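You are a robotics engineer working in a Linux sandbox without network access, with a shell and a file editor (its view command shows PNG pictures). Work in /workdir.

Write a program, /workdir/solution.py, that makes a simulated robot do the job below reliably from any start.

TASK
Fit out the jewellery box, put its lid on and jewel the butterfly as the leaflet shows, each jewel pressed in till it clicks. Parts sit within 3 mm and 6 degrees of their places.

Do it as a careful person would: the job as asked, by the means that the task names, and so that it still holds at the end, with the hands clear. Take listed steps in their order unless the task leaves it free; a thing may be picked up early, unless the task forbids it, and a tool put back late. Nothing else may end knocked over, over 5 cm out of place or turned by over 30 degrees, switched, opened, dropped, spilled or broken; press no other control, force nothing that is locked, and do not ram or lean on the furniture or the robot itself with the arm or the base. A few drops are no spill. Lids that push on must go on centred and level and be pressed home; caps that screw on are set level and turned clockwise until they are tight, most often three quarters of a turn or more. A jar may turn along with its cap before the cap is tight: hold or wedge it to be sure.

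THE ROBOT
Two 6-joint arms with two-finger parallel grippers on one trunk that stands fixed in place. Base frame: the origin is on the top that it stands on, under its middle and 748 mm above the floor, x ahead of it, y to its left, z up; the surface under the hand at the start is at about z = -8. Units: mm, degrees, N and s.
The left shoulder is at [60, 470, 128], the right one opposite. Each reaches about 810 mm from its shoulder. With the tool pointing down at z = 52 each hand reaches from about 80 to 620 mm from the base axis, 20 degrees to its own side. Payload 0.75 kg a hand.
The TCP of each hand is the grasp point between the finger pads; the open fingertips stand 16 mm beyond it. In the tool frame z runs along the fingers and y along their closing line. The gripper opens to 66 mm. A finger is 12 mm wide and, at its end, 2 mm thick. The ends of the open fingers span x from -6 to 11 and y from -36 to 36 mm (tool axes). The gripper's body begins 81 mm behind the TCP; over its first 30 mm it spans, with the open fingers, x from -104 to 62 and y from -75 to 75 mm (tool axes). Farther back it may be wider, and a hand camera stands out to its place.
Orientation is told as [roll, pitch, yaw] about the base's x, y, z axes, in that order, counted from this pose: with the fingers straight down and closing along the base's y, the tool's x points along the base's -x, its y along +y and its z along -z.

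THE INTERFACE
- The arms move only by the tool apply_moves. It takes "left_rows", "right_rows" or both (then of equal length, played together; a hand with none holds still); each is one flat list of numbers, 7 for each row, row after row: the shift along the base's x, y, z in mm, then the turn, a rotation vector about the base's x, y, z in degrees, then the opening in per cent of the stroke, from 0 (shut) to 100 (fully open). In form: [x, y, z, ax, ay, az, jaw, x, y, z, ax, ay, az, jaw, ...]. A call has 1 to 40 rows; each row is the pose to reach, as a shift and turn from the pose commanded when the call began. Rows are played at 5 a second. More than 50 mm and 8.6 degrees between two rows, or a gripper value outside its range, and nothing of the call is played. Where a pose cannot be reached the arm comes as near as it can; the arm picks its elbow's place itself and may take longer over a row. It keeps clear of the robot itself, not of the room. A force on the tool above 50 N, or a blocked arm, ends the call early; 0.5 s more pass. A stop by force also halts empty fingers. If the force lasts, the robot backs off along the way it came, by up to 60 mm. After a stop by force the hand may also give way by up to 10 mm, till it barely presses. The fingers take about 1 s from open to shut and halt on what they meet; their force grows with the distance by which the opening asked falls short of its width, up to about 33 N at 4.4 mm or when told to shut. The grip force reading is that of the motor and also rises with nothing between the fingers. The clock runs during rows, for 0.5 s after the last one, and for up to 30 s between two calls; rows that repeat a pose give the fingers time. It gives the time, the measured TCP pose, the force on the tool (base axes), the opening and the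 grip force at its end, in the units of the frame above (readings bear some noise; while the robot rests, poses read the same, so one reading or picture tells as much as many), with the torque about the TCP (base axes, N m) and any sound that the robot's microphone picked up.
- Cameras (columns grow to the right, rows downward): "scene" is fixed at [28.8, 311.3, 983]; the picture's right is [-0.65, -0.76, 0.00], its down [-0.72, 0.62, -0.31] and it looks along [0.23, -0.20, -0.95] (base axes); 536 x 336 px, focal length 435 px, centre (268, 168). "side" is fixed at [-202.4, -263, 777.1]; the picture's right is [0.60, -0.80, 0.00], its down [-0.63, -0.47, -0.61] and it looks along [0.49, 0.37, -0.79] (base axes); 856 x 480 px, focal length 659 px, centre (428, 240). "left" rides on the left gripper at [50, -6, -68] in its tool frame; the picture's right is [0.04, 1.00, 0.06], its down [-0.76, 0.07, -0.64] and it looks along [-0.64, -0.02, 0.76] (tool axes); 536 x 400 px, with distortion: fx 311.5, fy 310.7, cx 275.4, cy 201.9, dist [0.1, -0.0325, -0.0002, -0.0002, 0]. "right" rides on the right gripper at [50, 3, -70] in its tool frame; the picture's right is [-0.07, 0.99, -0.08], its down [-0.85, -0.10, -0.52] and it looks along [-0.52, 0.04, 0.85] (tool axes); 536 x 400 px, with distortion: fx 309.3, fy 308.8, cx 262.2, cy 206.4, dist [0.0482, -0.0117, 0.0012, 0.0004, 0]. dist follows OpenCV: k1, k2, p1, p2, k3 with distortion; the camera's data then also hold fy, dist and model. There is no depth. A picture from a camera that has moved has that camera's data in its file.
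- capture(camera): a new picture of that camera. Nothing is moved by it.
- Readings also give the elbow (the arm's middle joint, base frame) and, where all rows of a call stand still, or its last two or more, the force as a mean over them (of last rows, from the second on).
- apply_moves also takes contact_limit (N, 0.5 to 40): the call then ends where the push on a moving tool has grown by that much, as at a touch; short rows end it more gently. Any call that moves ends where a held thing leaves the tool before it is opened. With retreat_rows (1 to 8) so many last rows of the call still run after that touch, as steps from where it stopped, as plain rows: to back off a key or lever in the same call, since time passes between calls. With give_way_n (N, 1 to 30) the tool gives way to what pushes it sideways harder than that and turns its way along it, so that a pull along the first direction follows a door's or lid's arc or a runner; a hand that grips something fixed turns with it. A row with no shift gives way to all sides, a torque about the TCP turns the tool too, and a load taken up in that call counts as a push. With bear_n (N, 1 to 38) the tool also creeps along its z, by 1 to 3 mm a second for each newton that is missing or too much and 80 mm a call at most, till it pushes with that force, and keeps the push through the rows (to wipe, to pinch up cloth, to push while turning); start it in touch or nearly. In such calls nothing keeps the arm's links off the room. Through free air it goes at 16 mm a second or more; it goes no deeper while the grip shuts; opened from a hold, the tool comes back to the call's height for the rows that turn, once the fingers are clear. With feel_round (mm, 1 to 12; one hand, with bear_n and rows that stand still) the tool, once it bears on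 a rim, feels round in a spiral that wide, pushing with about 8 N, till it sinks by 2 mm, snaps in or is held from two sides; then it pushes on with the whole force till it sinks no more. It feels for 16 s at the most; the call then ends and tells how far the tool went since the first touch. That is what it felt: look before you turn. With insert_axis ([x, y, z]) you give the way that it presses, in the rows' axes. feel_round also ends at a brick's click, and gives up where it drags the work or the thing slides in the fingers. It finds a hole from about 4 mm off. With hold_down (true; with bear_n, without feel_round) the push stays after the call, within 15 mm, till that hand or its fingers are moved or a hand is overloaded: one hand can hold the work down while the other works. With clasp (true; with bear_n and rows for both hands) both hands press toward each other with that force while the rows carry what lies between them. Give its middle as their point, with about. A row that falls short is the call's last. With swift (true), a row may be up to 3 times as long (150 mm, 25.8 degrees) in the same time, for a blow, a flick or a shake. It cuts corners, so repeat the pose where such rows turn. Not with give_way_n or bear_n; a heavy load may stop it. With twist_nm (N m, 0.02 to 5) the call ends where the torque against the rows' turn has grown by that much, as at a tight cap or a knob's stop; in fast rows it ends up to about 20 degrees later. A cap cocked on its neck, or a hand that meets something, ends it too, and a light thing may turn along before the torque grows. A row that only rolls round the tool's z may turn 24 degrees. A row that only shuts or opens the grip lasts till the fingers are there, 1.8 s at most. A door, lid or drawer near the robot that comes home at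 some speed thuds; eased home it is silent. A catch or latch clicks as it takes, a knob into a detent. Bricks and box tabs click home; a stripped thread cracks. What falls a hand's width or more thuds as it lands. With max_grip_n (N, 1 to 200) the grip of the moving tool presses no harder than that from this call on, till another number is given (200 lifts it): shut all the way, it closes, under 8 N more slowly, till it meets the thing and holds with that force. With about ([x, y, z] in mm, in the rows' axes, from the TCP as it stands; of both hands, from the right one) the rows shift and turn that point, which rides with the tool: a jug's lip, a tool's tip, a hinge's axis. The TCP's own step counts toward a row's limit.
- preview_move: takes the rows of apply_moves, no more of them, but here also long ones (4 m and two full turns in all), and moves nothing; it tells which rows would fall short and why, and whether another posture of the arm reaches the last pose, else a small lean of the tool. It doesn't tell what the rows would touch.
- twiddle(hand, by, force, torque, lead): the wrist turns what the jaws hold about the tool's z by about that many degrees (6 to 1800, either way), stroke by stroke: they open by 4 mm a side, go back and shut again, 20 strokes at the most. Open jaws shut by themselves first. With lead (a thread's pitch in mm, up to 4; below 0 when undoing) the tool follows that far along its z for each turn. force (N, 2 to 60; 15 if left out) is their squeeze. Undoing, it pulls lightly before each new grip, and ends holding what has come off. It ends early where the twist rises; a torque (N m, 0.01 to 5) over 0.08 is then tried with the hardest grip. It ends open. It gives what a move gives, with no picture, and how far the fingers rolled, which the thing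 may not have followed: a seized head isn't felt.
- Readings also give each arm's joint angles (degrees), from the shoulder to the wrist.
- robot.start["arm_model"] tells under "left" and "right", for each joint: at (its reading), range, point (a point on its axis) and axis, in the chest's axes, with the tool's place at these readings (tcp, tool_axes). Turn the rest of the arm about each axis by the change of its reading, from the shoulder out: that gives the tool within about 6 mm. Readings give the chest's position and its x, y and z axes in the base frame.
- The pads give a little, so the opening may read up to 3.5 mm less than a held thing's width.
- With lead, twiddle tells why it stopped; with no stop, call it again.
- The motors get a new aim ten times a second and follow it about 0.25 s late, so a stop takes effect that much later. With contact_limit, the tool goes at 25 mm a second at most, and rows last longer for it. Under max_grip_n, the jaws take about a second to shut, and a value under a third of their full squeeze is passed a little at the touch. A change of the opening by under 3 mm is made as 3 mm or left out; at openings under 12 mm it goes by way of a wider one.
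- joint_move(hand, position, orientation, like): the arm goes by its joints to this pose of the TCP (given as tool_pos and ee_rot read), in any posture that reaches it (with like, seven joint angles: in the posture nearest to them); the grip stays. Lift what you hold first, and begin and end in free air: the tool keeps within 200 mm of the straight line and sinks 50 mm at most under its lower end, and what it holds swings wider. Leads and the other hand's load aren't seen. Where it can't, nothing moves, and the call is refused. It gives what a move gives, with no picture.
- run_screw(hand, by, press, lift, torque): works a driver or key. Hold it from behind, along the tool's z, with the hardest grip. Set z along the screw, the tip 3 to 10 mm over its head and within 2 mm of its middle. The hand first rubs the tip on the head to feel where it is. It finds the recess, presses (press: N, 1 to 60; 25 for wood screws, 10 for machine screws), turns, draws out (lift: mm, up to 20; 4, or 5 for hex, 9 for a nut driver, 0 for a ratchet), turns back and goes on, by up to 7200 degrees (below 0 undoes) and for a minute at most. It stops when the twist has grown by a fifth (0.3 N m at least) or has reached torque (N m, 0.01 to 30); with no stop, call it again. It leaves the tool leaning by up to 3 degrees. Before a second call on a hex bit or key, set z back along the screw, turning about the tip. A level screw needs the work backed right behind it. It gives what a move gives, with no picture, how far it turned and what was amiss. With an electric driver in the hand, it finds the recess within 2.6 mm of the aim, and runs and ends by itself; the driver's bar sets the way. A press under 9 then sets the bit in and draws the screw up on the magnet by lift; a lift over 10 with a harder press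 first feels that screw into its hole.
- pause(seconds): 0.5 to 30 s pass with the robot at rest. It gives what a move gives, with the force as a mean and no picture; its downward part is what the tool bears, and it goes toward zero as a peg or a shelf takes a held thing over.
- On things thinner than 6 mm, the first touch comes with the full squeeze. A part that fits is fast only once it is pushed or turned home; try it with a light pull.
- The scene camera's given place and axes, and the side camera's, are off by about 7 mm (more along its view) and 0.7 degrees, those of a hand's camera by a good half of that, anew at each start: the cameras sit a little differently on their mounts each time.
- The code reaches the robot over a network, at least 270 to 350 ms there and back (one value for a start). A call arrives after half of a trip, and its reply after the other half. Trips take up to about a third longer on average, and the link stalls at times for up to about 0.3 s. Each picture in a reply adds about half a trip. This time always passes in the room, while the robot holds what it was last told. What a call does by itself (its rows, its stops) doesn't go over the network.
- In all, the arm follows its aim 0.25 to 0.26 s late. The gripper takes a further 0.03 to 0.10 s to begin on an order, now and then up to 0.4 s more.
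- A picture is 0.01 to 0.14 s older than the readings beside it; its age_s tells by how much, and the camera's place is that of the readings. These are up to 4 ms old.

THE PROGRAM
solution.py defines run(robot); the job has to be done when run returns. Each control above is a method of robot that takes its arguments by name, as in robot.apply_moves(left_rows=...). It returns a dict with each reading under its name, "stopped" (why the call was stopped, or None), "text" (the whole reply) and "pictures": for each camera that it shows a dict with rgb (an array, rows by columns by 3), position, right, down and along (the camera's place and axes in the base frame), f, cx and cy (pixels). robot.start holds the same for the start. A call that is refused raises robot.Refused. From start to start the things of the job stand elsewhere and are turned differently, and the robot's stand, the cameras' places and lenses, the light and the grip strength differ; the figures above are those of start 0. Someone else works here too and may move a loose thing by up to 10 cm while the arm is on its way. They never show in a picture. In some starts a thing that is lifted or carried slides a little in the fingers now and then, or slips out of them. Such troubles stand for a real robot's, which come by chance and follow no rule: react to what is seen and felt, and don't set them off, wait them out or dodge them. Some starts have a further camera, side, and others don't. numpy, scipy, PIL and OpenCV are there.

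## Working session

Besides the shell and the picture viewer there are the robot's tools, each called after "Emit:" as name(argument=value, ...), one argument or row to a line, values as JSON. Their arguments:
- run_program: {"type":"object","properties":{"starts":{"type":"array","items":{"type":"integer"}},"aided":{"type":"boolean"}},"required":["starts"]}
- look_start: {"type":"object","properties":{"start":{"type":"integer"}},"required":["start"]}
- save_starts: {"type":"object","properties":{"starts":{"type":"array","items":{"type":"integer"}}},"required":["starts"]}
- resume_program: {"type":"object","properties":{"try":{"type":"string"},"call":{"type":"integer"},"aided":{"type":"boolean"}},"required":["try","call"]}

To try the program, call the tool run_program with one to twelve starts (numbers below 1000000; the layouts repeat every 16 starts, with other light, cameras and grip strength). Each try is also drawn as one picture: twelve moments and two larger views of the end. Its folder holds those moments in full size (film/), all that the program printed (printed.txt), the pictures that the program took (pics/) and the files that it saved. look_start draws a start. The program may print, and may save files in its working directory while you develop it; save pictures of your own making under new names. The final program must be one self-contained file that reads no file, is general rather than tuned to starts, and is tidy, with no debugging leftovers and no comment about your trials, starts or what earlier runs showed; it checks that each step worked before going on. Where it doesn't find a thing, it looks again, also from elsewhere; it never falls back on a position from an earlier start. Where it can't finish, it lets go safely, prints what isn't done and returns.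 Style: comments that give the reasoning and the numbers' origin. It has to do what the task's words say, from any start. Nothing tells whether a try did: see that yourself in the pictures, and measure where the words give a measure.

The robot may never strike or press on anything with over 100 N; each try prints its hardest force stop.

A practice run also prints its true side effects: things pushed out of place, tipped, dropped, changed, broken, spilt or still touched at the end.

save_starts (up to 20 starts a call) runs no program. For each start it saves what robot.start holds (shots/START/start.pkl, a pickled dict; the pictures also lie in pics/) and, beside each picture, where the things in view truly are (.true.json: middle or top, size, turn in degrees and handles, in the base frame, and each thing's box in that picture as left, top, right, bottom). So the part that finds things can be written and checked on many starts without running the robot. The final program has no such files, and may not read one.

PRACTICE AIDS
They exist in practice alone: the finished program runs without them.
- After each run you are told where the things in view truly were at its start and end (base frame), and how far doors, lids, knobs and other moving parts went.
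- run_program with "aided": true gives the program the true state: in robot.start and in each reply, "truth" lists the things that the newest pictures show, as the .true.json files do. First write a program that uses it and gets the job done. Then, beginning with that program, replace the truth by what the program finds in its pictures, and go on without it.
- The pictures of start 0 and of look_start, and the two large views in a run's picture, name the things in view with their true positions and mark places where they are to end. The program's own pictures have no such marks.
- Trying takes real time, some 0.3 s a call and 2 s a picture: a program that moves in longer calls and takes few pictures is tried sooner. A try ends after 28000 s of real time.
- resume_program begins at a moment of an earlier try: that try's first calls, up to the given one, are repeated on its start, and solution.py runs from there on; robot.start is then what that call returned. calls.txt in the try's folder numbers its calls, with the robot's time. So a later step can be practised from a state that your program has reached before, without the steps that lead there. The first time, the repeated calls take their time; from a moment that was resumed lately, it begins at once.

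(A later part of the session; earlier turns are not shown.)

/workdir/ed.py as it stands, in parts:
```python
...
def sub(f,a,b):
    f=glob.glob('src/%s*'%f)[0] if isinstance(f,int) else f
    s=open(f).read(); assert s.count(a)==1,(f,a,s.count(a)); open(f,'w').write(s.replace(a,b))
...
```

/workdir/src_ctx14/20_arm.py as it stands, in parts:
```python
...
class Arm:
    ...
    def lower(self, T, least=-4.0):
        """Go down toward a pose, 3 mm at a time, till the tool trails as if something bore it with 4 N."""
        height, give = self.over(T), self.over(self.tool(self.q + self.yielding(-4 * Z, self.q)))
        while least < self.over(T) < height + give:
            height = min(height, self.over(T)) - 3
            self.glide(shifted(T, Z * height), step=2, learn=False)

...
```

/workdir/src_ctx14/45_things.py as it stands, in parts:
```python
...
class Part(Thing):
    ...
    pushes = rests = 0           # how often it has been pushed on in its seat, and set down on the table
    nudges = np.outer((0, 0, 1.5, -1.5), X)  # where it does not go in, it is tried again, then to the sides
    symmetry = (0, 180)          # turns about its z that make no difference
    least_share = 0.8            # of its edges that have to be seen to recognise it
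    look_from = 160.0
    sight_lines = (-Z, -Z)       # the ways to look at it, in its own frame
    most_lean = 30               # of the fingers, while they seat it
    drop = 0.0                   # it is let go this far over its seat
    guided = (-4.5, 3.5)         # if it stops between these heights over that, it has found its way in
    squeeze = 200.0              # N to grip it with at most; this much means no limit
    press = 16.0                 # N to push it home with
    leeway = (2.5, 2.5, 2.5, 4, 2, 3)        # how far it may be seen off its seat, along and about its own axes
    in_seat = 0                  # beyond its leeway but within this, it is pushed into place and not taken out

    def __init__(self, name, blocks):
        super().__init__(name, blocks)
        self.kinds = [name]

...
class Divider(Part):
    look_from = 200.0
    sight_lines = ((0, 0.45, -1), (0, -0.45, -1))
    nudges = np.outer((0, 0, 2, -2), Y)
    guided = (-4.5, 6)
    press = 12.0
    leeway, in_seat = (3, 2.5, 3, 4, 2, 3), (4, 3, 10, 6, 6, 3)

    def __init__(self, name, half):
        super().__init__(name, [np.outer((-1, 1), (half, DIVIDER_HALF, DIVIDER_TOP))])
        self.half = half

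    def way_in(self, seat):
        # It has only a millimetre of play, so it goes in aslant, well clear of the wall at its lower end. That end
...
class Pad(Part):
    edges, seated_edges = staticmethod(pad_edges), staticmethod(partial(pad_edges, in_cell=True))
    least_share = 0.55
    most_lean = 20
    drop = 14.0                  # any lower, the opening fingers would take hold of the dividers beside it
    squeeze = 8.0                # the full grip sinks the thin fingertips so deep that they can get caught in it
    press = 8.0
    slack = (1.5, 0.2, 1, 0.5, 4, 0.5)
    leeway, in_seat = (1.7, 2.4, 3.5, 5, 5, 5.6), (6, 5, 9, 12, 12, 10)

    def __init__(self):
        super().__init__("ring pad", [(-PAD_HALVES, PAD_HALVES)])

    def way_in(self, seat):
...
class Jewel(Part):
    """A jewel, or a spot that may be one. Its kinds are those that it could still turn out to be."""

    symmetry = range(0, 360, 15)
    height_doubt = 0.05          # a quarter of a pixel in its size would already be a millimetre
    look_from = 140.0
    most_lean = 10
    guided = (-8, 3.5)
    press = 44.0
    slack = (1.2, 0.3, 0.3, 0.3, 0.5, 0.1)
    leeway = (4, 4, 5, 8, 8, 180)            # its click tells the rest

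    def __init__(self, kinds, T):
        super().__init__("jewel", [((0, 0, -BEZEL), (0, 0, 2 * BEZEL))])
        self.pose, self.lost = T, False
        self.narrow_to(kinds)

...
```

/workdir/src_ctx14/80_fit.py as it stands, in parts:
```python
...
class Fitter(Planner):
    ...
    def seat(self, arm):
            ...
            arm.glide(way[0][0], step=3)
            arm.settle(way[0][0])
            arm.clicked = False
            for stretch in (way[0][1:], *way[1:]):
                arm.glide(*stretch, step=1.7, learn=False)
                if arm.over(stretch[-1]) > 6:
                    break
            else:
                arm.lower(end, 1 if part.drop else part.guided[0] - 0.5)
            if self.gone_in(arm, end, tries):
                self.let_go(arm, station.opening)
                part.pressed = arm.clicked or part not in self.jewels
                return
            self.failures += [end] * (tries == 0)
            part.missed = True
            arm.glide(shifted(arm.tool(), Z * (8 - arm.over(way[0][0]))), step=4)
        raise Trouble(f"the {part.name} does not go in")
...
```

```bash
cd /workdir && cat src/20_arm.py && cat src/70_plan.py && cat traj.py && ls
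```

```text
# ---------------------------------------------------------------------------------------------
# The arms.
# ---------------------------------------------------------------------------------------------

class Trouble(Exception):
    """A step went wrong. Whoever catches this looks again and starts the step afresh."""


FINGERS_DOWN = np.diag([-1.0, 1.0, -1.0])
STROKE = 66.0
JOINTS = [0, 1, 3, 4, 5, 6]              # the third of the seven joint readings is a dummy
ELBOW_BEND = 11.23                       # the upper arm leans forward by this at zero (from arm_model)
# From stepping each joint to and fro: its stiffness in N m per degree, and how far friction holds it off its
# command when it bears no load. The arm sags as if this weight (N) hung on its fingertips.
STIFFNESS = np.array([1.5, 3.2, 3.8, 1.5, 1.5, 0.2])
PLAY = np.array([0.15, 0.1, 0.15, 0.15, 0.27, 0.15])
WEIGHT = 7.0
NEAREST = 170.0                          # any nearer to its own shoulder, the hand would meet the arm's base
TRUNK_RADIUS, POST_RADIUS = 58.0, 46.0   # what the trunk takes up at its foot, and from 70 mm over that
TIP = np.array([2.0, 0.0, 16.0])         # between the very ends of the fingers (tool frame)
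# The gripper's rails, the bracket on one side of them and the camera on the other.
HAND_POINTS = np.vstack([grid(range(-35, 36, 14), range(-75, 76, 15), (-70,)),
                         grid((-104, -80, -56), (-30, 0, 30), (-81, -140)), grid((40, 55, 70), (-20, 0, 20), (-55,))])


class Arm:
    """One arm: its kinematics, its errors, and moves that make up for its friction."""

    def __init__(self, robot, name):
        self.robot, self.name = robot, name
        model = robot.start["arm_model"][name]
        points = np.array(model["point"])
        self.side = np.sign(model["axis"][0][2])                 # the left arm is the mirror image
        self.shoulder = points[1] + robot.start["chest position"]
        self.upper, self.fore = norm(points[3] - points[1]), norm(points[5] - points[3])
        self.hand = norm(model["tcp"] - points[5])
        self.limits = (np.array(model["range"])[JOINTS] + (2, -2)).T
        self.errors = np.zeros(18)       # zero errors of the joints, twist of the shoulder, twist of the hand
        self.learnt = np.zeros((2, 6))   # further lag of each joint going up and going down
        self.gains = np.ones(3)          # of its camera's red, green and blue
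        self.opening = STROKE
        self.load = self.grasp = self.hold = None    # the part in the fingers, and its pose in the tool's frame
        self.hold_seen = self.clicked = False
        self.read(robot.start)
        self.aim, self.aim_known = self.command(self.q, 0), False
        self.mount = inverse(self.chain(self.q)[0]) @ View(robot.start["pictures"][name]).pose

    def chain(self, q):
        """The tool's pose as the motors tell it, with a point on each joint's axis and that axis."""
        waist = rot_z(self.side * q[0])
        elbow = self.shoulder + (waist @ rot_y(q[1] + ELBOW_BEND))[:, 2] * self.upper
        fore = waist @ rot_y(q[1] + q[2]) @ rot_z(self.side * q[3])
        wrist = elbow + fore[:, 2] * self.fore
        tool = fore @ rot_y(q[4]) @ rot_z(self.side * q[5])
        axes = [self.side * Z, waist[:, 1], waist[:, 1], self.side * fore[:, 2], fore[:, 1], self.side * tool[:, 2]]
        return pose(wrist + tool[:, 2] * self.hand, tool), [self.shoulder] * 2 + [elbow] + [wrist] * 3, axes

    def unchain(self, T, least_bend=0.0):
        """The joints for such a pose, elbow up and wrist bent down. Out of reach, it comes as near as it can."""
        wrist = T[:3, 3] - T[:3, 2] * self.hand - self.shoulder
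        cosine = np.clip((wrist @ wrist - self.upper ** 2 - self.fore ** 2) / (2 * self.upper * self.fore), -1, 1)
        bend = max(np.arccos(cosine), np.radians(least_bend))
        lean = np.arctan2(norm(wrist[:2]), wrist[2]) - np.arctan2(self.fore * np.sin(bend),
                                                                 self.upper + self.fore * cosine)
        M = (rot_z(heading(wrist)) @ rot_y(np.degrees(lean + bend))).T @ T[:3, :3]
        return np.array([self.side * heading(wrist), np.degrees(lean) - ELBOW_BEND, np.degrees(bend) + ELBOW_BEND,
                         self.side * heading(M[:, 2]), angle_between(M[:, 2], Z),
                         self.side * heading((-M[2, 0], M[2, 1]))])

    def tool(self, q=None, errors=None):
        """Where the fingers truly are at these joint readings."""
        errors = self.errors if errors is None else errors
        T = shifted(self.chain((self.q if q is None else q) + errors[:6])[0], -self.shoulder)
        return shifted(twist_pose(errors[6:12]) @ T @ twist_pose(errors[12:]), self.shoulder)

    def joints_for(self, T, near=None):
        """The readings at which the fingers truly have this pose; if asked, near to others and within the limits."""
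        zeros, base, hand = self.errors.reshape(3, 6)
        T = inverse(twist_pose(base)) @ shifted(T, -self.shoulder) @ inverse(twist_pose(hand))
        q = self.unchain(shifted(T, self.shoulder), least_bend=12) - zeros
        return q if near is None else (near + wrap(q - near)).clip(*self.limits)

    def reaches(self, T):
        return norm((self.tool(self.joints_for(T).clip(*self.limits)) - T)[:3, 3]) < 1.5

    def margin(self, T):
        """By how many degrees this pose is clear of the joints' limits; below zero it is out of reach."""
        q = self.joints_for(T)
        clear = np.minimum(q - self.limits[0], self.limits[1] - q)
        own_base = (norm((T[:3, 3] - self.shoulder)[:2]) - NEAREST) / 3
        # The last joint needs some range to spare for corrections. A nearly straight elbow or wrist makes small
        # moves of the tool into large ones of the joints.
        return min(clear.min(), clear[5] - 6, q[2] - ELBOW_BEND - 22, q[4] - 20, own_base)

    def read(self, reply):
        turn = Rotation.from_euler("xyz", reply[self.name + "_ee_rot"], degrees=True).as_matrix()
        self.q = self.unchain(pose(reply[self.name + "_tool_pos"], turn @ FINGERS_DOWN))
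        self.gap = reply[self.name + "_finger_gap"]
        self.push = reply[self.name + "_wrist_force"][2]
        self.reply = reply

    def lowest(self, T):
        """The height of the lowest point of the hand, and of what it holds, at this pose."""
        held = [apply(self.hold, self.load.hull)] if self.load else []
        return apply(T, np.vstack([TIP, HAND_POINTS] + held))[:, 2].min()

    def rehome(self, T):
        """Go to a pose in free air by an absolute command, so that the commanded pose is known."""
        self.aim = self.command(self.joints_for(T, self.q), 0).clip(*self.limits)
        T = self.chain(self.aim)[0]
        turn = Rotation.from_matrix(T[:3, :3] @ FINGERS_DOWN).as_euler("xyz", degrees=True)
        self.read(self.robot.joint_move(hand=self.name, position=T[:3, 3].tolist(), orientation=turn.tolist(),
                                        like=np.insert(self.aim, 2, 0).tolist()))
        self.aim_known = True

    def play(self, aims, **options):
        """Command these joint angles one after the other, a row each (more where a step is too long)."""
        steps, ahead = [self.aim], list(np.clip(aims, *self.limits))[::-1]
        while ahead:
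            twist = pose_twist(inverse(self.chain(steps[-1])[0]) @ self.chain(ahead[-1])[0])
            if norm(twist[:3]) > 48 or norm(twist[3:]) > 8.3:
                ahead.append((steps[-1] + ahead[-1]) / 2)
            else:
                steps.append(ahead.pop())
        for first in range(1, len(steps), 40):
            start, rows = self.chain(self.aim)[0], []
            for aim in steps[first:first + 40]:
                T = self.chain(aim)[0]
                rows += [*(T - start)[:3, 3], *rot_vector(T[:3, :3] @ start[:3, :3].T), 100 * self.opening / STROKE]
            reply = self.robot.apply_moves(**{self.name + "_rows": [float(v) for v in rows]}, **options)
            self.read(reply)
            self.aim = aim
            for sound in re.findall("snap|click|pop", "".join(re.findall("heard.*", reply["text"]))):
                self.clicked = sound != "pop"
            if reply["stopped"] or "out of reach" in reply["text"]:
                self.aim, self.aim_known = self.q, False
                raise Trouble(f"the {self.name} arm fell short: {reply['stopped'] or 'out of reach'}")

    def command(self, q, way):
        """What to command for the joints to come to these angles, each going its way (+1, -1, or 0 if unknown)."""
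        sag = self.yielding(-WEIGHT * Z, q)
        return q - sag + way * (PLAY + 0.6 * np.abs(sag)) - np.abs(way) * np.where(way > 0, *self.learnt)

    def follow(self, path, learn=True):
        """Lead the joints along a path. In free air, what each then falls short by is made up for next time."""
        anchor, way, aims = self.q, np.zeros(6), [self.aim]
        for q in path:
            going = (np.abs(q - anchor) > 0.1) | ((q - anchor) * way > 0)
            way, anchor = np.where(going, np.sign(q - anchor), way), np.where(going, q, anchor)
            aims.append(np.where(going, self.command(q, way), aims[-1]))
        self.play(aims[1:] + aims[-1:])
        if learn:
            self.learnt += 0.35 * np.clip(self.q - path[-1], -0.4, 0.4) * [way > 0, way < 0]
            self.learnt = self.learnt.clip(-0.6, 0.6)

    def round_trunk(self, q):
        """These joints; or, if the hand's body would brush the trunk, those that take it just far enough out."""
        for _ in range(4):
            T = self.tool(q)
            body = apply(T, HAND_POINTS) * (X + Y)
            if norm(body).min() > POST_RADIUS:
                break
            q = self.joints_for(shifted(T, unit(body.mean(0)) * (POST_RADIUS + 5 - norm(body).min())), q)
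        return q

    def swing(self, up, over, T):
        """A long move by way of two high poses, slowing at the end. Shoulder and elbow flatten the others' arc."""
        def reaches(q):
            tool, points, _ = self.chain(q)
            return ([tool[:3, 3], points[-1]] - self.shoulder) @ rot_z(self.side * q[0]) @ X

        path, goal = [self.q], self.joints_for(T).clip(*self.limits)
        for last in (self.joints_for(up, self.q), self.joints_for(over, goal), goal):
            first = path[-1]
            start, end = self.tool(first), self.tool(last)
            count = round(max(norm((end - start)[:3, 3]) / 38, norm(last - first) / 9) + 0.45)
            for share in np.arange(1, count) / count:
                q, straight = blend(first, last, share), blend(start, end, share)[:3, 3] - self.shoulder
                # Neither fingers nor wrist come nearer to the arm's base than they are at the ends.
                wanted = np.minimum(reaches(first), reaches(last)).clip((norm(straight[:2]), 0))
                for _ in range(2):
                    shift = rot_z(self.side * q[0]) @ X * (wanted - reaches(q)).max()
                    shift[2] = blend(self.lowest(start), self.lowest(end), share) - self.lowest(self.tool(q))
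                    _, shoulder, elbow, *_ = self.unchain(shifted(self.chain(q)[0], shift), least_bend=12) - q
                    q = q + (0, shoulder, elbow, 0, -(shoulder + elbow) * np.cos(np.radians(q[3])), 0)
                path.append(self.round_trunk(q.clip(*self.limits)))
            path += [last] * (count > 0)
        if len(path) > 1:
            self.follow(path[1:-1] + [blend(*path[-2:], 0.75), path[-1]])

    def glide(self, *poses, step=12.0, learn=True):
        """Straight moves of up to so many mm a row. They end slowly, since the joints overshoot a quick stop."""
        path, left = [], 0.0
        for start, end in list(zip((self.tool(), *poses), poses))[::-1]:
            twist = pose_twist(inverse(start) @ end)
            length = rest = max(norm(twist[:3]), 2 * norm(twist[3:]), 0.1)
            while rest > 0:
                path.append(self.joints_for(start @ twist_pose(twist * rest / length), self.q))
                stride = min(step, 1.4 + 0.3 * left)
                rest, left = rest - stride, left + stride
        self.follow(path[::-1], learn)

    def settle(self, T, within=0.7):
        """Get onto a pose. Tiny steps only make the joints stick and slip, so each try is a new, steady run-up."""
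        goal = self.joints_for(T, self.q)
        for _ in range(6):
            miss = apply(T, TIP) - apply(self.tool(), TIP)
            twisted = abs(pose_twist(inverse(self.tool()) @ T)[5]) > 0.7 * within
            if norm(miss * (1, 1, 0.4)) < within and not twisted:
                return
            aside = abs(np.cross(unit(T[:3, 3] - self.shoulder), miss)[2]) > 0.6 * within
            run_up = self.joints_for(shifted(T, Z * 7), goal) - goal + np.array([0.8, 0, 0, -1.4, 0, 0]) * aside
            run_up[5] += 1.4 * (aside or twisted)
            self.follow([goal + run_up * share for share in (0.6, 1, 1, 0.8, 0.6, 0.4, 0.2, 0)])

    def over(self, T):
        """How high the tool is over a pose."""
        return self.tool()[2, 3] - T[2, 3]

    def lower(self, T, least=-4.0):
        """Go down toward a pose, 3 mm at a time, till the tool trails as if something bore it with 4 N."""
        height, give = self.over(T), self.over(self.tool(self.q + self.yielding(-4 * Z, self.q)))
        while least < self.over(T) < height + give:
            height = min(height, self.over(T)) - 3
            self.glide(shifted(T, Z * height), step=2, learn=False)

    def bear(self, force):
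        """Push straight down with about this force (N), by leading each joint by as much as it gives under it."""
        aim = self.command(self.q, 0) + self.yielding(-Z * force, self.q)
        self.play([(self.aim + aim) / 2, aim, aim])

    def jaws(self, opening, **options):
        self.opening = min(opening, STROKE)
        self.play([self.aim] * 2, **options)

    def yielding(self, force, q):
        """How far the joints give way to a force on the fingertips."""
        T, points, axes = self.chain(q + self.errors[:6])
        return np.cross(axes, apply(T, TIP) - points) @ force / 1000 / STIFFNESS

    def look(self):
        view = View(self.robot.capture(camera=self.name)["pictures"][self.name])
        view.arm, view.q, view.gap = self, self.q, self.gap
        view.rgb *= self.gains
        self.register(view)
        if self.load:
            self.load.pose = self.tool() @ self.hold
        return view

    def register(self, view):
        """Give a picture of this hand its true pose, and blank the fingers out."""
        view.pose = self.tool(view.q) @ self.mount
        view.free[:] = 1
        # Behind the outline a finger swells into its carriage, which fills the picture's corner.
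        outline = np.vstack([(24, 90, -38), (22, 40, -38), FINGER, (-32, 8, -64), (-32, 150, -64)]) + Y * view.gap / 2
        for points in (outline, outline * MIRROR_Y):
            chain = line_edges(points, spacing=1.0, closed=True)[0]
            pixels = view.pixels(apply(inverse(self.mount), chain)).round().astype(np.int32)
            cv2.fillPoly(view.free, [pixels], 0)
            cv2.polylines(view.free, [pixels], True, 0, 5)

    def balance(self, views):
        """Take out the colour cast that the fingers show, or teal might pass for blue. Some of it is the table's."""
        colour = np.vstack([view.rgb[cv2.dilate(view.free, np.ones((15, 15))) == 0] for view in views]).mean(0, float)
        self.gains *= (FINGER_COLOUR * colour[1] / colour) ** 0.75

    def fit_mount(self, views):
        """Find the camera's true place on the hand from the fingers' outline; it errs most along its view."""
        targets = [(view, lambda eye, gap=view.gap: finger_edges(gap),
                    lambda twist: inverse(self.mount @ twist_pose(twist))) for view in views]
        for view in views:
            view.free[:] = 1
        spread = np.diag([3, 3, 6, 0.3, 0.3, 0.3]) ** 2
        best = max((fit_edges(targets, spread, (32, 16, 8, 4, 2), np.r_[start, 0, 0, 0])
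                    for start in grid((-3, 3), (0,), (-10, 0, 10))), key=lambda fit: fit.found)
        if best.share < 0.6:
            raise Trouble(f"the {self.name} camera does not see its fingers")
        self.mount = self.mount @ twist_pose(best.values)
        for view in views:
            self.register(view)

# ---------------------------------------------------------------------------------------------
# Choosing hand and grip. Costs are in points; setting a part down to take it anew costs REGRASP.
# ---------------------------------------------------------------------------------------------

REGRASP = 30.0
Station = namedtuple("Station", "cost pose opening")       # a part's pose, and how far the fingers open there


class Planner(Stock):
    """Finds the cheapest way for a part to its seat: at once, or by way of the table."""

    def strain(self, arm, T):
        """The cost of an awkward posture, and of one that is within 50 mm or 50 degrees of a failure."""
        lean, slant = angle_between(T[:3, 2], -Z), abs(90 - angle_between(T[:3, 1], Z))
        margin = arm.margin(shifted(T, Z * 20)) if lean < 46 and slant < 30 else -1
        if margin <= 0:
            return np.inf
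        likeness = sum(max(1 - np.linalg.norm((T - failure) * (0.8, 0.8, 0.8, 0.02)), 0) for failure in self.failures)
        return 0.25 * lean + 0.4 * slant + 1.5 * max(12 - margin, 0) + 12 * likeness

    def best_station(self, arm, part, grasp, options, limit=np.inf):
        """Of some (cost, pose) for a part, that where the hand has the easiest posture and the most room."""
        best = Station(np.inf, None, None)
        for cost, T in sorted(((cost + self.strain(arm, T @ grasp.pose), T) for cost, T in options if cost < limit),
                              key=lambda option: option[0]):
            for slack, fine in ((5, 0), (2.5, 4)):
                if cost + fine < min(best.cost, limit):
                    gaps = self.hand_gaps(T @ grasp.pose, grasp.width + 2 * slack, part)
                    total = cost + fine + 0.6 * ((6 - gaps).clip(0) ** 2).sum()
                    if total < best.cost and gaps.min() > -2:
                        best = Station(total, T, grasp.width + 2 * slack)
        return best

    def at_seat(self, arm, part, grasp, turns):
        """The best way to get to a part's seat. The nearer the camera is to the host's middle, the more it sees."""
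        seats = [shifted(part.seat, Z * part.drop) @ pose(R=rot_z(yaw)) for yaw in turns]
        options = [(0.1 * norm(apply(T @ grasp.pose, 30 * X)[:2]), part.host.pose @ T) for T in seats]
        return self.best_station(arm, part, grasp, options if abs(grasp.lean) <= part.most_lean else [])

    def at_table(self, arm, part, grasp, spot, limit=np.inf):
        """The best way to set a part down at a spot, as nearly upright as the grip allows."""
        options = []
        for lean in range(-45, 46, 5):
            R = hand_turn(0, Y * lean) @ grasp.pose[:3, :3].T
            # The cost grows with each rest, or an easy grip that gains nothing might win over and over.
            cost = REGRASP * (1 + part.rests / 4) * (1 + part.turns_left(angle_between(R[:, 2], Z)))
            place = (*spot, self.table - (part.hull @ R[2]).min())
            for T in [pose(place, rot_z(yaw) @ R) for yaw in range(0, 360, 20) if cost < limit]:
                outline = np.vstack([part.hull * share for share in (0.25, 0.5, 0.75, 1)])
                options.append((cost + ((12 - self.gaps(apply(T, outline), part)).clip(0) ** 2).sum(), T))
        return self.best_station(arm, part, grasp, options, limit)

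    def free_spot(self, arm, part):
        """A clear place on the table that both this hand and the one nearer to the seat can reach."""
        seat = (part.host.pose @ part.seat)[:3, 3]
        # Beyond the board, which lies some 300 mm to the right of the box, are things that do not belong to the kit.
        places = grid(range(130, 400, 10), np.arange(self.box.pose[1, 3] - 340, 660, 10), [self.table + 8])
        gaps = [thing.distances(places).min(1) for thing in self.placed(part)]
        room = np.min([norm(places) - TRUNK_RADIUS, *gaps], 0)
        cost = 0.03 * (norm(part.hull[:, :2]).max() + 50 - room).clip(0) ** 2 + 0.03 * norm(places - part.pose[:3, 3])
        for user in (arm, self.nearer_arm(seat)):
            # With the fingers straight down an arm reaches from 170 to 585 mm.
            cost += 0.01 * (np.abs(norm((places - user.shoulder)[:, :2]) - 380) - 140).clip(0) ** 2
        return places[cost.argmin(), :2]

    def plan(self, part):
        """The hand, the grip and the station for picking a part up, and whether it then goes straight to its seat."""
        grasps = part.grasps()
        seatings = {(arm, grasp): self.at_seat(arm, part, grasp, part.symmetry).cost
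                    for arm in self.arms for grasp in grasps}
        easiest = min(seatings.values())
        if easiest == np.inf:
            raise Trouble(f"no hand reaches the seat of the {part.name}")
        best, choice = np.inf, None
        for arm in self.arms:
            spot = self.free_spot(arm, part)
            for grasp in sorted(grasps, key=lambda grasp: (grasp.cost, abs(grasp.lean))):
                start = self.best_station(arm, part, grasp, [(grasp.cost, T) for T in part.alike(part.pose)], best)
                if start.cost < best:
                    direct = seatings[arm, grasp] - easiest
                    onward = min(direct, self.at_table(arm, part, grasp, spot, min(direct, best - start.cost)).cost)
                    if start.cost + onward < best:
                        best, choice = start.cost + onward, (arm, grasp, start, onward == direct)
        if not choice:
            raise Trouble(f"no hand can get at the {part.name}")
        return choice
from du import *; from sol import *; import sys
np.set_printoptions(precision=1)
R=Run(sys.argv[1]); a,z=map(int,sys.argv[2:4]); b=None
for n in range(a,z+1):
    l=R.calls[n]
    if l['kind']=='look':
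        b=R.bench(n); arm=b.working; p=arm.load or getattr(b,'pad'); t=[t for t in l['truth'] or [] if p.name in t['name'] or 'box' in t['name']]
        print(n,'look',[(x['centre'],x['yaw'],x['tilt']) for x in t][:2]); continue
    if b is None: continue
    arm.read(l['r']); T=arm.tool()
    if arm.load:
        p.pose=T@arm.hold; S=p.host.pose@p.seat; S=min(p.alike(S),key=lambda S:norm(pose_twist(inverse(S)@p.pose)[3:])); o=pose_twist(inverse(S)@p.pose); F=np.array(l['r'][arm.name+'_wrist_force'])@S[:3,:3]
    else: o=apply(T,TIP); F=np.array(l['r'][arm.name+'_wrist_force'])
    print(n,l['tag'][0][:3],l['tag'][1][:4],o,'F',F,'rows',len(l['args'].get(arm.name+'_rows',[]))//7)
an1.py
an2.py
base0.py
box0.py
build.py
cal0.py
cal1.py
cal2.py
cal3.py
cal4.py
dev_div.py
dev_log.py
dev_run.py
dev_trunk.py
dholds.pkl
du.py
e1.py
e2.py
e3.py
e4.py
e5.py
e6.py
e7.py
ed.py
final_v1.py
fing0.py
fits0.pkl
fits1.pkl
fr0.py
fr1.py
holds.pkl
hues.pkl
insp.pkl
insp_h.pkl
insp_s.pkl
jw.pkl
jw0.pkl
jw1.pkl
kin0.py
lid0.py
lidtex.npy
mkres.py
mont.py
mounts.pkl
o0.txt
o1.txt
o2.txt
pics
recal.py
res.py
runs
seat.pkl
seatl.pkl
shots
sol.py
solution.py
src
src_ctx10
src_ctx11
src_ctx12
src_ctx13
src_ctx14
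src_ctx3
src_ctx4
src_ctx5
src_ctx6
src_ctx7
src_ctx8
src_ctx9
st1.py
st2.py
st3.py
st4.py
start0
surv.pkl
t1.py
t10.py
t100.py
t101.py
t102.py
t103.py
t11.py
t12.py
t13.py
t14.py
t15.py
t2.py
t20.py
t21.py
t22.py
t23.py
t24.py
t25.py
t26.py
t27.py
t28.py
t29.py
t3.py
t30.py
t31.py
t32.py
t33.py
t34.py
t35.py
t36.py
t37.py
t38.py
t39.py
t4.py
t40.py
t41.py
t42.py
t43.py
t44.py
t45.py
t46.py
t47.py
t48.py
t49.py
t5.py
t50.py
t51.py
t52.py
t53.py
t54.py
t55.py
t56.py
t57.py
t58.py
t59.py
t6.py
t60.py
t61.py
t62.py
t63.py
t64.py
t65.py
t7.py
t70.py
t71.py
t72.py
t73.py
t74.py
t75.py
t76.py
t77.py
t78.py
t79.py
t8.py
t80.py
t81.py
t82.py
t83.py
t84.py
t85.py
t86.py
t87.py
t88.py
t89.py
t9.py
t90.py
t91.py
t92.py
t92_0.pkl
t92_1.pkl
t93.py
t94.py
t95.py
t96.py
t97.py
t98.py
t99.py
t_scan.py
traj.py
truth.py
upto.py
v
wing0.py
x1.py
x2.py
x3.py
x4.py
x5.py
x6.py
x_cal.py
x_help.py
```

```bash
cd /workdir && export OMP_NUM_THREADS=1 && ls runs | tail -8 && cat dev_div.py && cat runs/038_start211/notes.txt | head -60 && cat ed.py build.py dev_run.py upto.py
```

```text
037_start238
037_start246
038_start208
038_start211
038_start225
038_start233
038_start234
038_start94
UPTO = 3
def old_way(self, seat):
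    rim = BOX_TOP - FLOOR
    entry = [(4.8, 0, rim + 16), (4.8, 0, rim + 12), (-3.6, 0, rim), (-3.6, 0, rim - 3)]
    way = [shifted(self.slanted(np.interp(z, (rim - 17, rim - 3), (0, -8)), 0), (x, y, z))
           for x, y, z in (*entry, *helix(rim - 3.5, rim - 27, 2, 4) * MIRROR_X)]
    return [way[:20], way[20:36], way[36:]]
WAYS = dict(A=old_way, B=Divider.way_in)
ERR = [(1.5, 1.2, 1.1), (-1.5, -1.2, -1.1), (-1.5, 1.2, -1.1), (1.5, -1.2, 1.1), (0, 0, 1.8), (0, 0, -1.8)]
PLAN = {0: [(v, e) for e in ((1.5, 1.2, -0.9), (-1.5, -1.2, 0.9)) for v in 'AB'], 1: [], 2: [(v, e) for e in ERR for v in 'AB']}
ST = dict(trial=None, first=True, rounds=None)
_Counter = Counter
def Counter():
    ST['rounds'] = _Counter(); return ST['rounds']
def way_in(self, seat):
    k = len(BENCH.box.guests)
    if PLAN[k] and ST['first']:
        ST['trial'] = v, (x, y, a) = PLAN[k].pop(0); ST['first'] = False
        ST['way'] = [[pose((x, y, 0), rot_z(a)) @ T for T in s] for s in WAYS[v](self, seat)]
        return ST['way']
    return WAYS['B'](self, seat)
Divider.way_in = way_in
_gone = Fitter.gone_in
def gone_in(s, arm, end, tries):
    h = arm.over(end); r = _gone(s, arm, end, tries)
    note('TRIAL' if ST['trial'] else 'RETRY', len(s.box.guests), ST['trial'], r, h)
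    if ST['trial']: ST['way'][:] = WAYS['B'](arm.load, None); ST['trial'] = None
    return r
Fitter.gone_in = gone_in
_accept = Fitter.accept
def accept(s, part):
    ST['first'] = True; ST['rounds'].clear(); s.failures = []; part.rests = 0
    if PLAN[len(s.box.guests)]: return s.carry(part)
    _accept(s, part)
Fitter.accept = accept
73 183s adjust True 28
73 183s find_clasp [0. 0. 0. 0. 0. 0. 0. 0. 0. 0. 0. 2. 0. 0. 0. 0. 0. 2. 0. 0. 0.]
116 305s inspect right True ['ring pad'] [ 378.7 -304.7   21.2] y-83 t1 TRUE purple ri [ 377 -304   21] y97 t0 
116 305s take_stock board [ 308.6 -258.1   -5. ] y-85 t0; long divider [ 324.7 -256.8   19.7] y95 t0; short divider [ 380.6 -209.8   19.5] y95 t0; short divider [ 350.8 -212.6   19.6] y95 t0 [ 277 -263]2 [ 273 -221]1 [ 229 -128]2 [ 243 -352]1 [ 239 -309]1 [ 231 -223]1 [ 235 -267]2 [ 271 -178]1 [ 285 -348]1 [ 281 -305]2 [ 302 -452]5 [453 -45]1 [527 -37]2 [523  33]5 [457   4]1 [511   6]3
116 305s table -5.68 [-0.1 -0.1  0.2  0.9 -1.9 -1.  -1.3 -0.1  0.8  0.1 -0.   0.   1.2  0.2 -0.6  0.2  0.1  0. ] [-0.5 -0.  -0.9  1.2  1.1 -2.3  1.  -0.5 -1.2  0.2  0.5 -0.1  1.  -0.1 -0.1 -0.1  0.2 -0. ] [293.6  20.9  -5.7] y-154 t0 TRUE walnut je [291  21  19] y-154 t0
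116 305s MARK 
116 305s ===== 0 long divider
120 313s inspect right True ['long divi'] [ 324.6 -256.7   20. ] y95 t0 TRUE long divi [ 323 -256   19] y95 t0 
120 313s plan right lean 0 at [0. 0. 4.] cost 0.04 open 14.00 direct 0.1s
124 321s track long divider 3 True 0.98/80 [ 0.4 -0.3  0.5 -0.  -0.   0. ]
126 324s track long divider 1 True 0.93/76 [ 0.1 -0.2 -0.1 -0.  -0.  -0. ]
128 330s lower from [ 0.7  0.2 -0. ] to [ 0.7  0.2 -0. ] push 5.00
130 331s check_hold gap 3.00 0.97/67 [ 0.3 -0.1 -0.3 -0.   0.6  0.1]  slid [-0.2 -0.1 -0.7] [-0.   0.7  0.1] TRUE long divi [ 323 -256   19] y95 t0
133 339s check_hold gap 3.00 0.94/65 [ 0.   0.  -0.1  0.  -0.1  0. ]  slid [-0.2 -0.  -0.7] [-0.   0.6  0.1] TRUE long divi [285  17 108] y-155 t4
133 339s track box 3 True 0.85/144 [-0.3 -0.2  0.1  0.   0.  -0.2]
135 343s check_hold gap 3.00 0.91/63 [-0.  0.  0.  0. -0. -0.]  slid [-0.3 -0.  -0.7] [0.  0.6 0.1] TRUE long divi [285  18  75] y-155 t3
135 343s track box 1 True 0.78/113 [-0.1  0.2  0.3  0.   0.   0.1]
153 393s lower from [ 1.1 -1.8 14.8] to [ 3.1 -0.3 -3.9] push 12.90
156 397s press push 13.30 off [-1.8 -0.6 -8.1] clicks 0
156 397s TRIAL 0 ('A', (1.5, 1.2, -0.9)) True -3.94
164 422s track box 3 True 0.93/512 [ 0.1 -0.2 -0.5  0.   0.  -0.8]
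164 422s in_host 0.81/176 [-0.1 -0.1  0.8  0.1 -0.   0. ]
164 422s inspect left True ['long divi'] [293.3  20.8  19. ] y-155 t0 TRUE long divi [290  22  18] y-155 t0 off [-0.1 -0.1  0.8  0.1 -0.   0. ]
164 422s plan left lean 0 at [0. 0. 4.] cost 0.04 open 14.00 direct 0.1s
169 439s track long divider 3 True 0.94/75 [-0.  -0.2  0.9 -0.   0.   0.1]
171 442s track long divider 1 True 1.00/82 [ 0.2  0.  -0.   0.  -0.  -0. ]
173 448s lower from [ 0.5 -0.1  0.9] to [ 0.5 -0.1  0.9] push 5.50
175 449s check_hold gap 3.00 0.94/61 [ 0.2  0.  -0.3  0.   0.5 -0.1]  slid [-0.1  0.   0.1] [ 0.   0.2 -0.1] TRUE long divi [290  22  18] y-155 t0
178 456s check_hold gap 3.00 0.95/62 [-0.  -0.   0.  -0.   0.1 -0.1]  slid [-0.1  0.   0.2] [-0.   0.3 -0.2] TRUE long divi [286  19 112] y-155 t4
178 456s track box 3 True 0.86/126 [-0.5  0.5  0.   0.   0.  -0. ]
180 460s check_hold gap 3.00 0.91/59 [-0. -0.  0. -0. -0. -0.]  slid [-0.1  0.   0.2] [-0.   0.2 -0.2] TRUE long divi [284  18  73] y-156 t4
180 460s track box 1 True 0.80/101 [ 0.  -0.   0.2  0.   0.  -0. ]
186 489s TRIAL 0 ('B', (1.5, 1.2, -0.9)) False 20.65
189 495s check_hold gap 3.00 0.91/59 [ 0.1 -0.  -0.5 -0.   4.2 -0. ]  slid [ 0.6  0.  -0.3] [-0.   4.4 -0.2] TRUE long divi [286  20 115] y-155 t0
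189 495s track box 3 True 0.89/134 [ 0.  -1.3  0.1  0.   0.  -0. ]
191 499s check_hold gap 3.00 1.00/65 [ 0.   0.  -0.1 -0.   0.1  0. ]  slid [ 0.7  0.  -0.4] [-0.   4.6 -0.2] TRUE long divi [285  18  74] y-155 t4
191 499s track box 1 True 0.85/110 [ 0.  -0.   0.2  0.   0.  -0. ]
203 541s lower from [ 0.5 -1.5 12.8] to [ 0.2 -2.   1. ] push 13.90
206 545s press push 12.00 off [-0.6 -0.4 -1.1] clicks 0
206 545s RETRY 0 None True 1.04
213 560s track box 3 True 0.92/563 [-0.8  0.6 -0.7  0.   0.   0.3]
213 560s in_host 0.81/174 [ 0.4  0.6  0.7 -0.  -0.1 -0. ]
213 560s inspect left True ['long divi'] [292.   19.7  18.7] y-155 t0 TRUE long divi [289  21  18] y-155 t0 off [ 0.4  0.6  0.7 -0.  -0.1 -0. ]
213 560s plan left lean 0 at [0. 0. 4.] cost 0.05 open 14.00 direct 0.1s
217 568s track long divider 3 True 1.00/80 [ 0.5  0.2  0.9  0.  -0.  -0. ]
219 571s track long divider 1 True 0.99/79 [ 0.2 -0.3  0.   0.  -0.   0. ]
221 576s lower from [-0.7 -0.9  1. ] to [-0.7 -0.9  1. ] push 4.70
223 578s check_hold gap 3.00 0.93/63 [ 0.3  0.  -0.1  0.   0.4  0. ]  slid [ 1.1  0.  -0.5] [0.  0.4 0. ] TRUE long divi [290  21  18] y-155 t0
226 585s check_hold gap 3.00 0.99/66 [ 0.2 -0.  -0.3 -0.   0.6 -0.2]  slid [ 1.3  0.  -0.8] [ 0.   1.  -0.2] TRUE long divi [286  21 113] y-154 t3
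226 585s track box 3 True 0.86/126 [ 0.  -0.2  0.1  0.   0.  -0.2]
228 589s check_hold gap 3.00 0.99/66 [ 0.1  0.  -0.1  0.   0.1 -0. ]  slid [ 1.4  0.  -0.9] [ 0.   1.1 -0.2] TRUE long divi [286  22  73] y-154 t3
228 589s track box 1 True 0.81/100 [ 0.1 -0.   0.3  0.   0.  -0.1]
242 627s lower from [-0.9 -1.4 13.4] to [ 0.4 -0.6 -5.1] push 11.10
243 629s TRIAL 0 ('A', (-1.5, -1.2, 0.9)) False -5.05
246 636s check_hold gap 3.00 1.00/67 [-0.4 -0.  -6.8  0.   0.3  0. ]  slid [ 1.  -0.  -7.7] [ 0.   1.4 -0.2] TRUE long divi [285  19 121] y-155 t4
246 636s track box 3 True 0.88/132 [-1.3  2.9  0.1  0.   0.   0.4]
248 640s check_hold gap 3.00 1.00/67 [ 0.1 -0.  -0.3 -0.   0.2 -0. ]  slid [ 1.2 -0.  -8. ] [ 0.   1.6 -0.2] TRUE long divi [283  22  74] y-155 t4
248 640s track box 1 True 0.81/100 [ 0.1 -0.2  0.1  0.   0.   0. ]
263 688s lower from [ 0.3 -1.5 14. ] to [ 0.4 -1.6 -1.9] push 12.50
266 692s press push 14.00 off [-0.5 -0.6 -4.5] clicks 0
import glob
def sub(f,a,b):
    f=glob.glob('src/%s*'%f)[0] if isinstance(f,int) else f
    s=open(f).read(); assert s.count(a)==1,(f,a,s.count(a)); open(f,'w').write(s.replace(a,b))
def redo(f,name,new,nth=0):
    """replace a whole def/class (by its header text) with new text"""
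    f=glob.glob('src/%s*'%f)[0] if isinstance(f,int) else f
    L=open(f).read().split('\n'); i=[k for k,l in enumerate(L) if l.strip().startswith(('def %s('%name,'class %s('%name,'class %s:'%name))][nth]
    ind=len(L[i])-len(L[i].lstrip()); j=i+1
    while j<len(L) and (not L[j].strip() or len(L[j])-len(L[j].lstrip())>ind): j+=1
    if new:
        while not L[j-1].strip(): j-=1
    open(f,'w').write('\n'.join(L[:i]+(new.strip('\n').split('\n') if new else [])+L[j:]))
import glob,sys
src='\n'.join(open(f).read().rstrip('\n')+'\n' for f in sorted(glob.glob('src/*.py')))
open('sol.py','w').write(src)
extra=''.join('\n\n'+open(f).read() for f in sys.argv[1:])
open('solution.py','w').write(src+extra)
def run(robot):
    b = begin(robot)
    _advance = Fitter.advance; last = [None]
    class Enough(BaseException): pass
    def advance(s, kind, host, seat):
        k = [x[2] is seat for x in s.steps].index(True)
        if k >= globals().get('UPTO', 99): raise Enough
        if last[0] is None: note('table', b.table, b.left.errors, b.right.errors, where(b.box), tru(b.box))
        if k != last[0]: mark(b); note('=====', k, kind)
        last[0] = k
        return _advance(s, kind, host, seat)
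    Fitter.advance = advance
    try:
        try: b.work()
        except Enough: pass
        b.withdraw()
    except Exception: traceback.print_exc(file=sys.stdout)
    print('done', len(b.box.guests) + len(b.lid.guests), 'calls', SPY.n, 'cpu %.0f' % time.process_time())
    dump(b)
UPTO = 11
```

```bash
cd /workdir && python3 - <<'E'
from ed import *
sub(45,"""    guided = (-4.5, 3.5)         # if it stops between these heights over that, it has found its way in
""","""    deepest = -5.0               # it is lowered to this height over that, unless something bears it before
    guided = (-4.5, 3.5)         # if it stops between these heights, it has found its way in
""")
sub(45,"    guided = (-4.5, 6)\n","    guided = (-np.inf, 6)        # once it stands on the floor, a weak grip slides on down its faces\n")
sub(45,"    guided = (-8, 3.5)\n","    deepest, guided = -8.5, (-8, 3.5)\n")
sub(45,"""    squeeze = 8.0 ""","""    deepest = 1.0
    squeeze = 8.0 """)
sub(80,"arm.lower(end, 1 if part.drop else part.guided[0] - 0.5)","arm.lower(end, part.deepest)")
E
python3 build.py; awk 'length>120{print FILENAME": "FNR": "length": "$0}' src/*.py; cat src/50_bench.py
```

```text
src/45_things.py: 194: 121:         # Circling and twisting, the ends find their slots (28) one after the other. Then it is level, or it would wedge.
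src/45_things.py: 217: 122:         return max(fits, key=lambda fit: fit.score - 0.7 * fit.sought)       # or else one that the fingers hide less wins

# ---------------------------------------------------------------------------------------------
# The bench: how the hands get about without touching anything, and how they are calibrated.
# ---------------------------------------------------------------------------------------------

CRUISE = 105.0           # of the lowest point of hand and load over the table; the lidded box is 82 mm high


def finger_points(gap):
    """Points on the outside of both fingers, which widen like wedges from their tips (tool frame)."""
    points = WEDGE + Y * gap / 2
    return np.vstack([points, points * MIRROR_Y])


WEDGE = np.array([(x, y, TIP[2] - back) for back in (0, 3, 6, 10, 15, 21, 28, 36, 45, 54)
                  for x in np.linspace(-3.5 - 0.36 * back, 7.5 + 0.2 * back, 4) for y in (0.1 * back, 2 + 0.44 * back)])


def hand_turn(yaw, lean=(0, 0, 0)):
    """The fingers pointing down, turned by the yaw and then leant by a rotation vector."""
    return rot(lean) @ rot_z(yaw) @ FINGERS_DOWN


class Bench:
    """The arms and the things, with the ways to look at those and to calibrate on them."""

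    def __init__(self, robot):
        self.robot = robot
        self.left, self.right = self.arms = Arm(robot, "left"), Arm(robot, "right")
        self.working = None
        self.table = -5.0
        self.box, self.board, self.lid, self.pad = Box(), Board(), Lid(), Pad()
        self.dividers = [Divider("long divider", 80.5), Divider("short divider", 55.5), Divider("short divider", 55.5)]
        self.jewels = []
        self.sightings = []
        self.blanks = []         # places where a part was looked for in vain
        self.failures = []       # poses of a hand at which a grip or a fitting went wrong

    def parts(self):
        return [*self.dividers, self.pad, self.lid, *self.jewels]

    def placed(self, but=None):
        """The things that are known to lie about, but for one and its guests."""
        moving = [self.left.load, self.right.load] + ([but, *but.guests] if but else [])
        return [thing for thing in (self.box, self.board, *self.parts()) if not thing.lost and thing not in moving]

    def gaps(self, points, but=None):
        """How near these points come to the trunk, to the leaflet and to each block of the things close by."""
        # The leaflet stands behind the kit and leans back; the wall here is a safe stand-in for it.
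        behind = max([420] + [apply(thing.pose, thing.hull)[:, 0].max() + 15 for thing in self.placed()
                              if thing is but or thing not in self.jewels])
        gaps = [(norm(points[:, :2]) - np.interp(points[:, 2], (55, 70), (TRUNK_RADIUS, POST_RADIUS))).min(),
                behind + (points @ (-1, 0, 0.5)).min() - 0.5 * self.table]
        for thing in self.placed(but):
            if norm(points - thing.pose[:3, 3]).min() < norm(thing.hull).max() + 60:
                gaps += list(thing.distances(points).min(0))
        return np.array(gaps)

    def hand_gaps(self, T, opening, but=None):
        """The same for a hand, and the table. The coarse points of its body count as 8 mm nearer."""
        fingers, body = apply(T, finger_points(opening)), apply(T, HAND_POINTS)
        low = fingers[:, 2].min() - self.table       # they may well skim the table, but cannot go into it
        return np.r_[self.gaps(fingers, but), min(low, 3 * low) + 2,
                     self.gaps(body, but) - 8, body[:, 2].min() - self.table - 8]

    def nearer_arm(self, point):
        return min(self.arms, key=lambda arm: norm(arm.shoulder - point))

    def lifted(self, arm, T):
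        return shifted(T, Z * max(self.table + CRUISE - arm.lowest(T), 0))

    def rise(self, arm):
        """Lift a hand. If it was stopped, it may have been by the trunk; 190 mm from that it is free to turn."""
        up = self.lifted(arm, arm.tool())
        arm.glide(up, step=20)
        if not arm.aim_known:
            arm.glide(shifted(up, unit(up[:3, 3] * (X + Y)) * max(190 - norm(up[:2, 3]), 0)), step=20)
            arm.rehome(arm.tool())

    def park(self):
        if self.working:
            self.travel(self.working, pose((300, 1.15 * self.working.shoulder[1], 230), FINGERS_DOWN))
        self.working = None

    def travel(self, arm, T):
        """Bring a hand to a pose in free air, over the top of the things, while the other keeps out of the way."""
        if self.working is not arm:
            self.park()
        self.working = arm
        if not arm.aim_known:
            self.rise(arm)
        start = arm.tool()
        if norm((T - start)[:2, 3]) < 25 and np.abs(wrap(arm.joints_for(T) - arm.q)).max() < 15:
            return arm.glide(T, step=20)
        arm.swing(self.lifted(arm, start), self.lifted(arm, T), T)

    def viewpoints(self, arm, point, distance, aside=0.0):
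        """Poses of a hand in reach, with their joints, from which its camera sees a point above the fingers."""
        sight = apply(arm.mount, unit((aside, -0.4 if arm.load else -0.22, 1)) * distance)
        leans = np.vstack([(0, 0, 0), ring(14, 6), ring(28, 8)])
        for yaw, lean in itertools.product(range(-180, 180, 20), leans):
            R = hand_turn(yaw, lean)
            T = pose(point - R @ sight, R)
            if arm.lowest(T) > self.table + (CRUISE if arm.load else 0.3 * min(distance, 200)) and arm.margin(T) > 3:
                yield T, arm.joints_for(T)

    def hidden(self, point, T, arm):
        """Whether something stands between a point and the camera of a hand at this pose."""
        way = unit((T @ arm.mount)[:3, 3] - point)
        return self.gaps(point + np.outer(np.arange(24, 100, 3), way)).min() < 2

    def look_at(self, arm, point, distance, way=-Z, unlike=()):
        """A picture of a point, taken about along a way, with little travel, and not from where others were."""
        def cost(option):
            eye = (option[0] @ arm.mount)[:3, 3]
            crowd = sum(max(28 - angle_between(eye - point, view.pose[:3, 3] - point), 0) for view in unlike)
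            return angle_between(point - eye, way) + 0.15 * np.abs(option[1] - arm.q).max() + 2 * crowd

        if arm.opening < STROKE and not arm.load:
            arm.jaws(STROKE)
        for stretch in (1, 1.25, 1.6, 2, 2.5):
            clear = (T for T, _ in sorted(self.viewpoints(arm, point, distance * stretch), key=cost)
                     if self.hand_gaps(T, STROKE).min() > 0.11 * min(distance, 200))
            options = list(itertools.islice(clear, 25))
            if options:
                self.travel(arm, min(options, key=lambda T: self.hidden(point, T, arm)))
                return arm.look().without([arm.load] if arm.load else [])
        raise Trouble(f"the {arm.name} camera cannot get a view of {np.round(point)}")

    def circle(self, arm, point, count):
        """Pictures of a point from poses as unlike each other as can be, so that every joint's error shows."""
        options = []
        for distance, aside in itertools.product(range(220, 500, 50), (0, 0.4, -0.4)):
            if (distance < 330 and not aside) or len(options) < 60:
                options += [(T, q) for T, q in self.viewpoints(arm, point, distance, aside)
                            if angle_between((T @ arm.mount)[:3, 3] - point, Z) < 54
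                            and self.hand_gaps(T, STROKE).min() > 24]
        if not options:
            return
        joints = np.array([q for _, q in options]) * (2, 1.5, 1, 2, 2, 1)
        chosen = [norm(joints - joints.mean(0)).argmin()]
        while len(chosen) < count:
            chosen.append(norm(joints[:, None] - joints[chosen]).min(1).argmax())
        for index in sorted(chosen, key=lambda index: joints[index, 5] * -np.sign(arm.q[5])):
            self.travel(arm, options[index][0])
            yield arm.look()

    def height(self, thing):
        """How high the origin of box or lid is over the table."""
        return 0.0 if thing is self.box else LID_ON_BOX if self.lid.pressed else LID_FACE

    def spot(self, thing, views, middle, radius):
        """The box or the lid in pictures whose own pose may be centimetres and degrees off; or None."""
        middle = np.r_[middle[:2], self.table + self.height(thing)]
        guesses = scan(views, thing.edges(Z * 1000), middle, radius, range(0, 360, 4), 4, 4)
        fits = [fit_pose(views, thing.edges, T, (15, 15, 15, 4, 4, 4), COARSE, grid([0], [0], (-10, 0, 10)))
                for _, T in guesses]
        return best_fit([fit for fit in fits if fit.found > 170 - 8 * len(thing.guests)], 0.8)

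    def sight(self, thing, view, middle, radius):
        fit = self.spot(thing, [view], middle, radius)
        if fit:
            self.sightings.append((thing, view, inverse(view.pose) @ fit.pose))
            thing.pose, thing.lost = level(fit.pose), False
        return fit

    def adjust(self):
        """Fit the arms' errors and the table's height so that box and lid lie level and alike in all pictures.

        True if all but one of them agree in the end; otherwise something was moved in between.
        """
        spread = np.r_[np.tile([1, 0.5, 0.5, 3, 3, 4, 6, 6, 6, 0.5, 0.5, 0.5, 2, 2, 2, 0.4, 0.4, 0.4], 2), 8]
        pairs = np.array([(i, j) for i, j in itertools.combinations(range(len(self.sightings)), 2)
                          if self.sightings[i][0] is self.sightings[j][0]], int).reshape(-1, 2)
        heights = [self.height(thing) for thing, _, _ in self.sightings]

        def misses(values, scale):
            self.left.errors, self.right.errors, (rise,) = np.split(values * spread, (18, 36))
            self.table = rise - 5
            T = np.array([view.arm.tool(view.q) @ view.arm.mount @ seen for _, view, seen in self.sightings])
            places = np.c_[T[:, :2, 3], heading(T[:, :, 0].T)]
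            apart = places[pairs[:, 0]] - places[pairs[:, 1]]
            apart[:, 2] = 2 * wrap(apart[:, 2], 180)
            # One picture gives a place to about 0.5 mm and a tilt to about 0.006.
            off = np.r_[(T[:, 2, 3] - heights - self.table) / 0.5, T[:, :2, 2].ravel() / 0.006, apart.ravel() / 1.5]
            return np.r_[np.sign(off) * scale * np.sqrt(np.log1p((off / scale) ** 2)), values]

        values = np.zeros(37)
        for scale in (20, 6, 1.5):
            best = least_squares(misses, values, args=(scale,), max_nfev=15, ftol=1e-4)
            values = best.x
        misses(values, scale)
        for arm, slope in zip(self.arms, np.split(best.jac / spread, (18, 36), axis=1)):
            arm.certainty = slope.T @ slope
        seen_at = {}
        for thing, view, seen in self.sightings:
            view.arm.register(view)
            T = view.pose @ seen
            thing.pose = pose((*T[:2, 3], self.table + self.height(thing)), rot_z(heading(T[:3, 0])))
            seen_at.setdefault(thing, []).append(T[:2, 3])
        return sum((norm(places - np.median(places, 0)) > 5).sum() for places in seen_at.values()) < 2

    def polish(self, arm, views, things):
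        """Refine an arm's errors on the edges of things that stand level, in pictures from all round."""
        def moved(k, values):
            *shift, yaw = values[18 + 4 * k:][:4]
            return things[k].pose @ pose(shift, rot_z(yaw))

        def place(view, k, values):
            return inverse(arm.tool(view.q, arm.errors + values[:18]) @ arm.mount) @ moved(k, values)

        views = [view for view in views if view.arm is arm]
        covariance = block_diag(np.linalg.inv(arm.certainty), *[np.diag([3, 3, 0.4, 2]) ** 2] * len(things))
        fit = fit_edges([(view, thing.edges, partial(place, view, k))
                         for view in views for k, thing in enumerate(things)], covariance, FINE)
        arm.errors = arm.errors + fit.values[:18]
        for k, thing in enumerate(things):
            thing.pose = moved(k, fit.values)
        for view in views:
            arm.register(view)

    def calibrate(self):
        """Find the errors of cameras and arms, and where box and lid lie."""
        views = {arm: [] for arm in self.arms}
        for arm in self.arms:
            arm.rehome(shifted(arm.tool(), Z * 15))
            for opening in (20, 42, STROKE):
                arm.jaws(opening)
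                views[arm].append(arm.look())
            arm.fit_mount(views[arm])
        self.working = self.right
        for _ in range(4):
            self.sightings, missing = [], [self.box, self.lid]
            for point in grid((280, 200, 340), (150, 400, 0, 570, 280, -150)):
                if missing:
                    view = self.look_at(self.left, point, 380)
                    missing = [thing for thing in missing if not self.sight(thing, view, point, 220)]
            if missing:
                raise Trouble(f"the {missing[0].name} is nowhere to be seen")
            # The left hand sees the box both before and after the right one, so a move in between would show.
            for arm, thing, count in ((self.left, self.lid, 6), (self.left, self.box, 8),
                                      (self.right, self.box, 10), (self.left, self.box, 2)):
                for view in self.circle(arm, thing.pose[:3, 3] + Z * 30 * (thing is self.box), count):
                    self.sight(thing, view, thing.pose[:3, 3], 130)
                    views[arm].append(view)
            if self.adjust():
                for arm in self.arms:
                    arm.balance(views[arm])
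                return
            self.left.errors = self.right.errors = np.zeros(18)
        raise Trouble("the pictures of box and lid do not agree")
```

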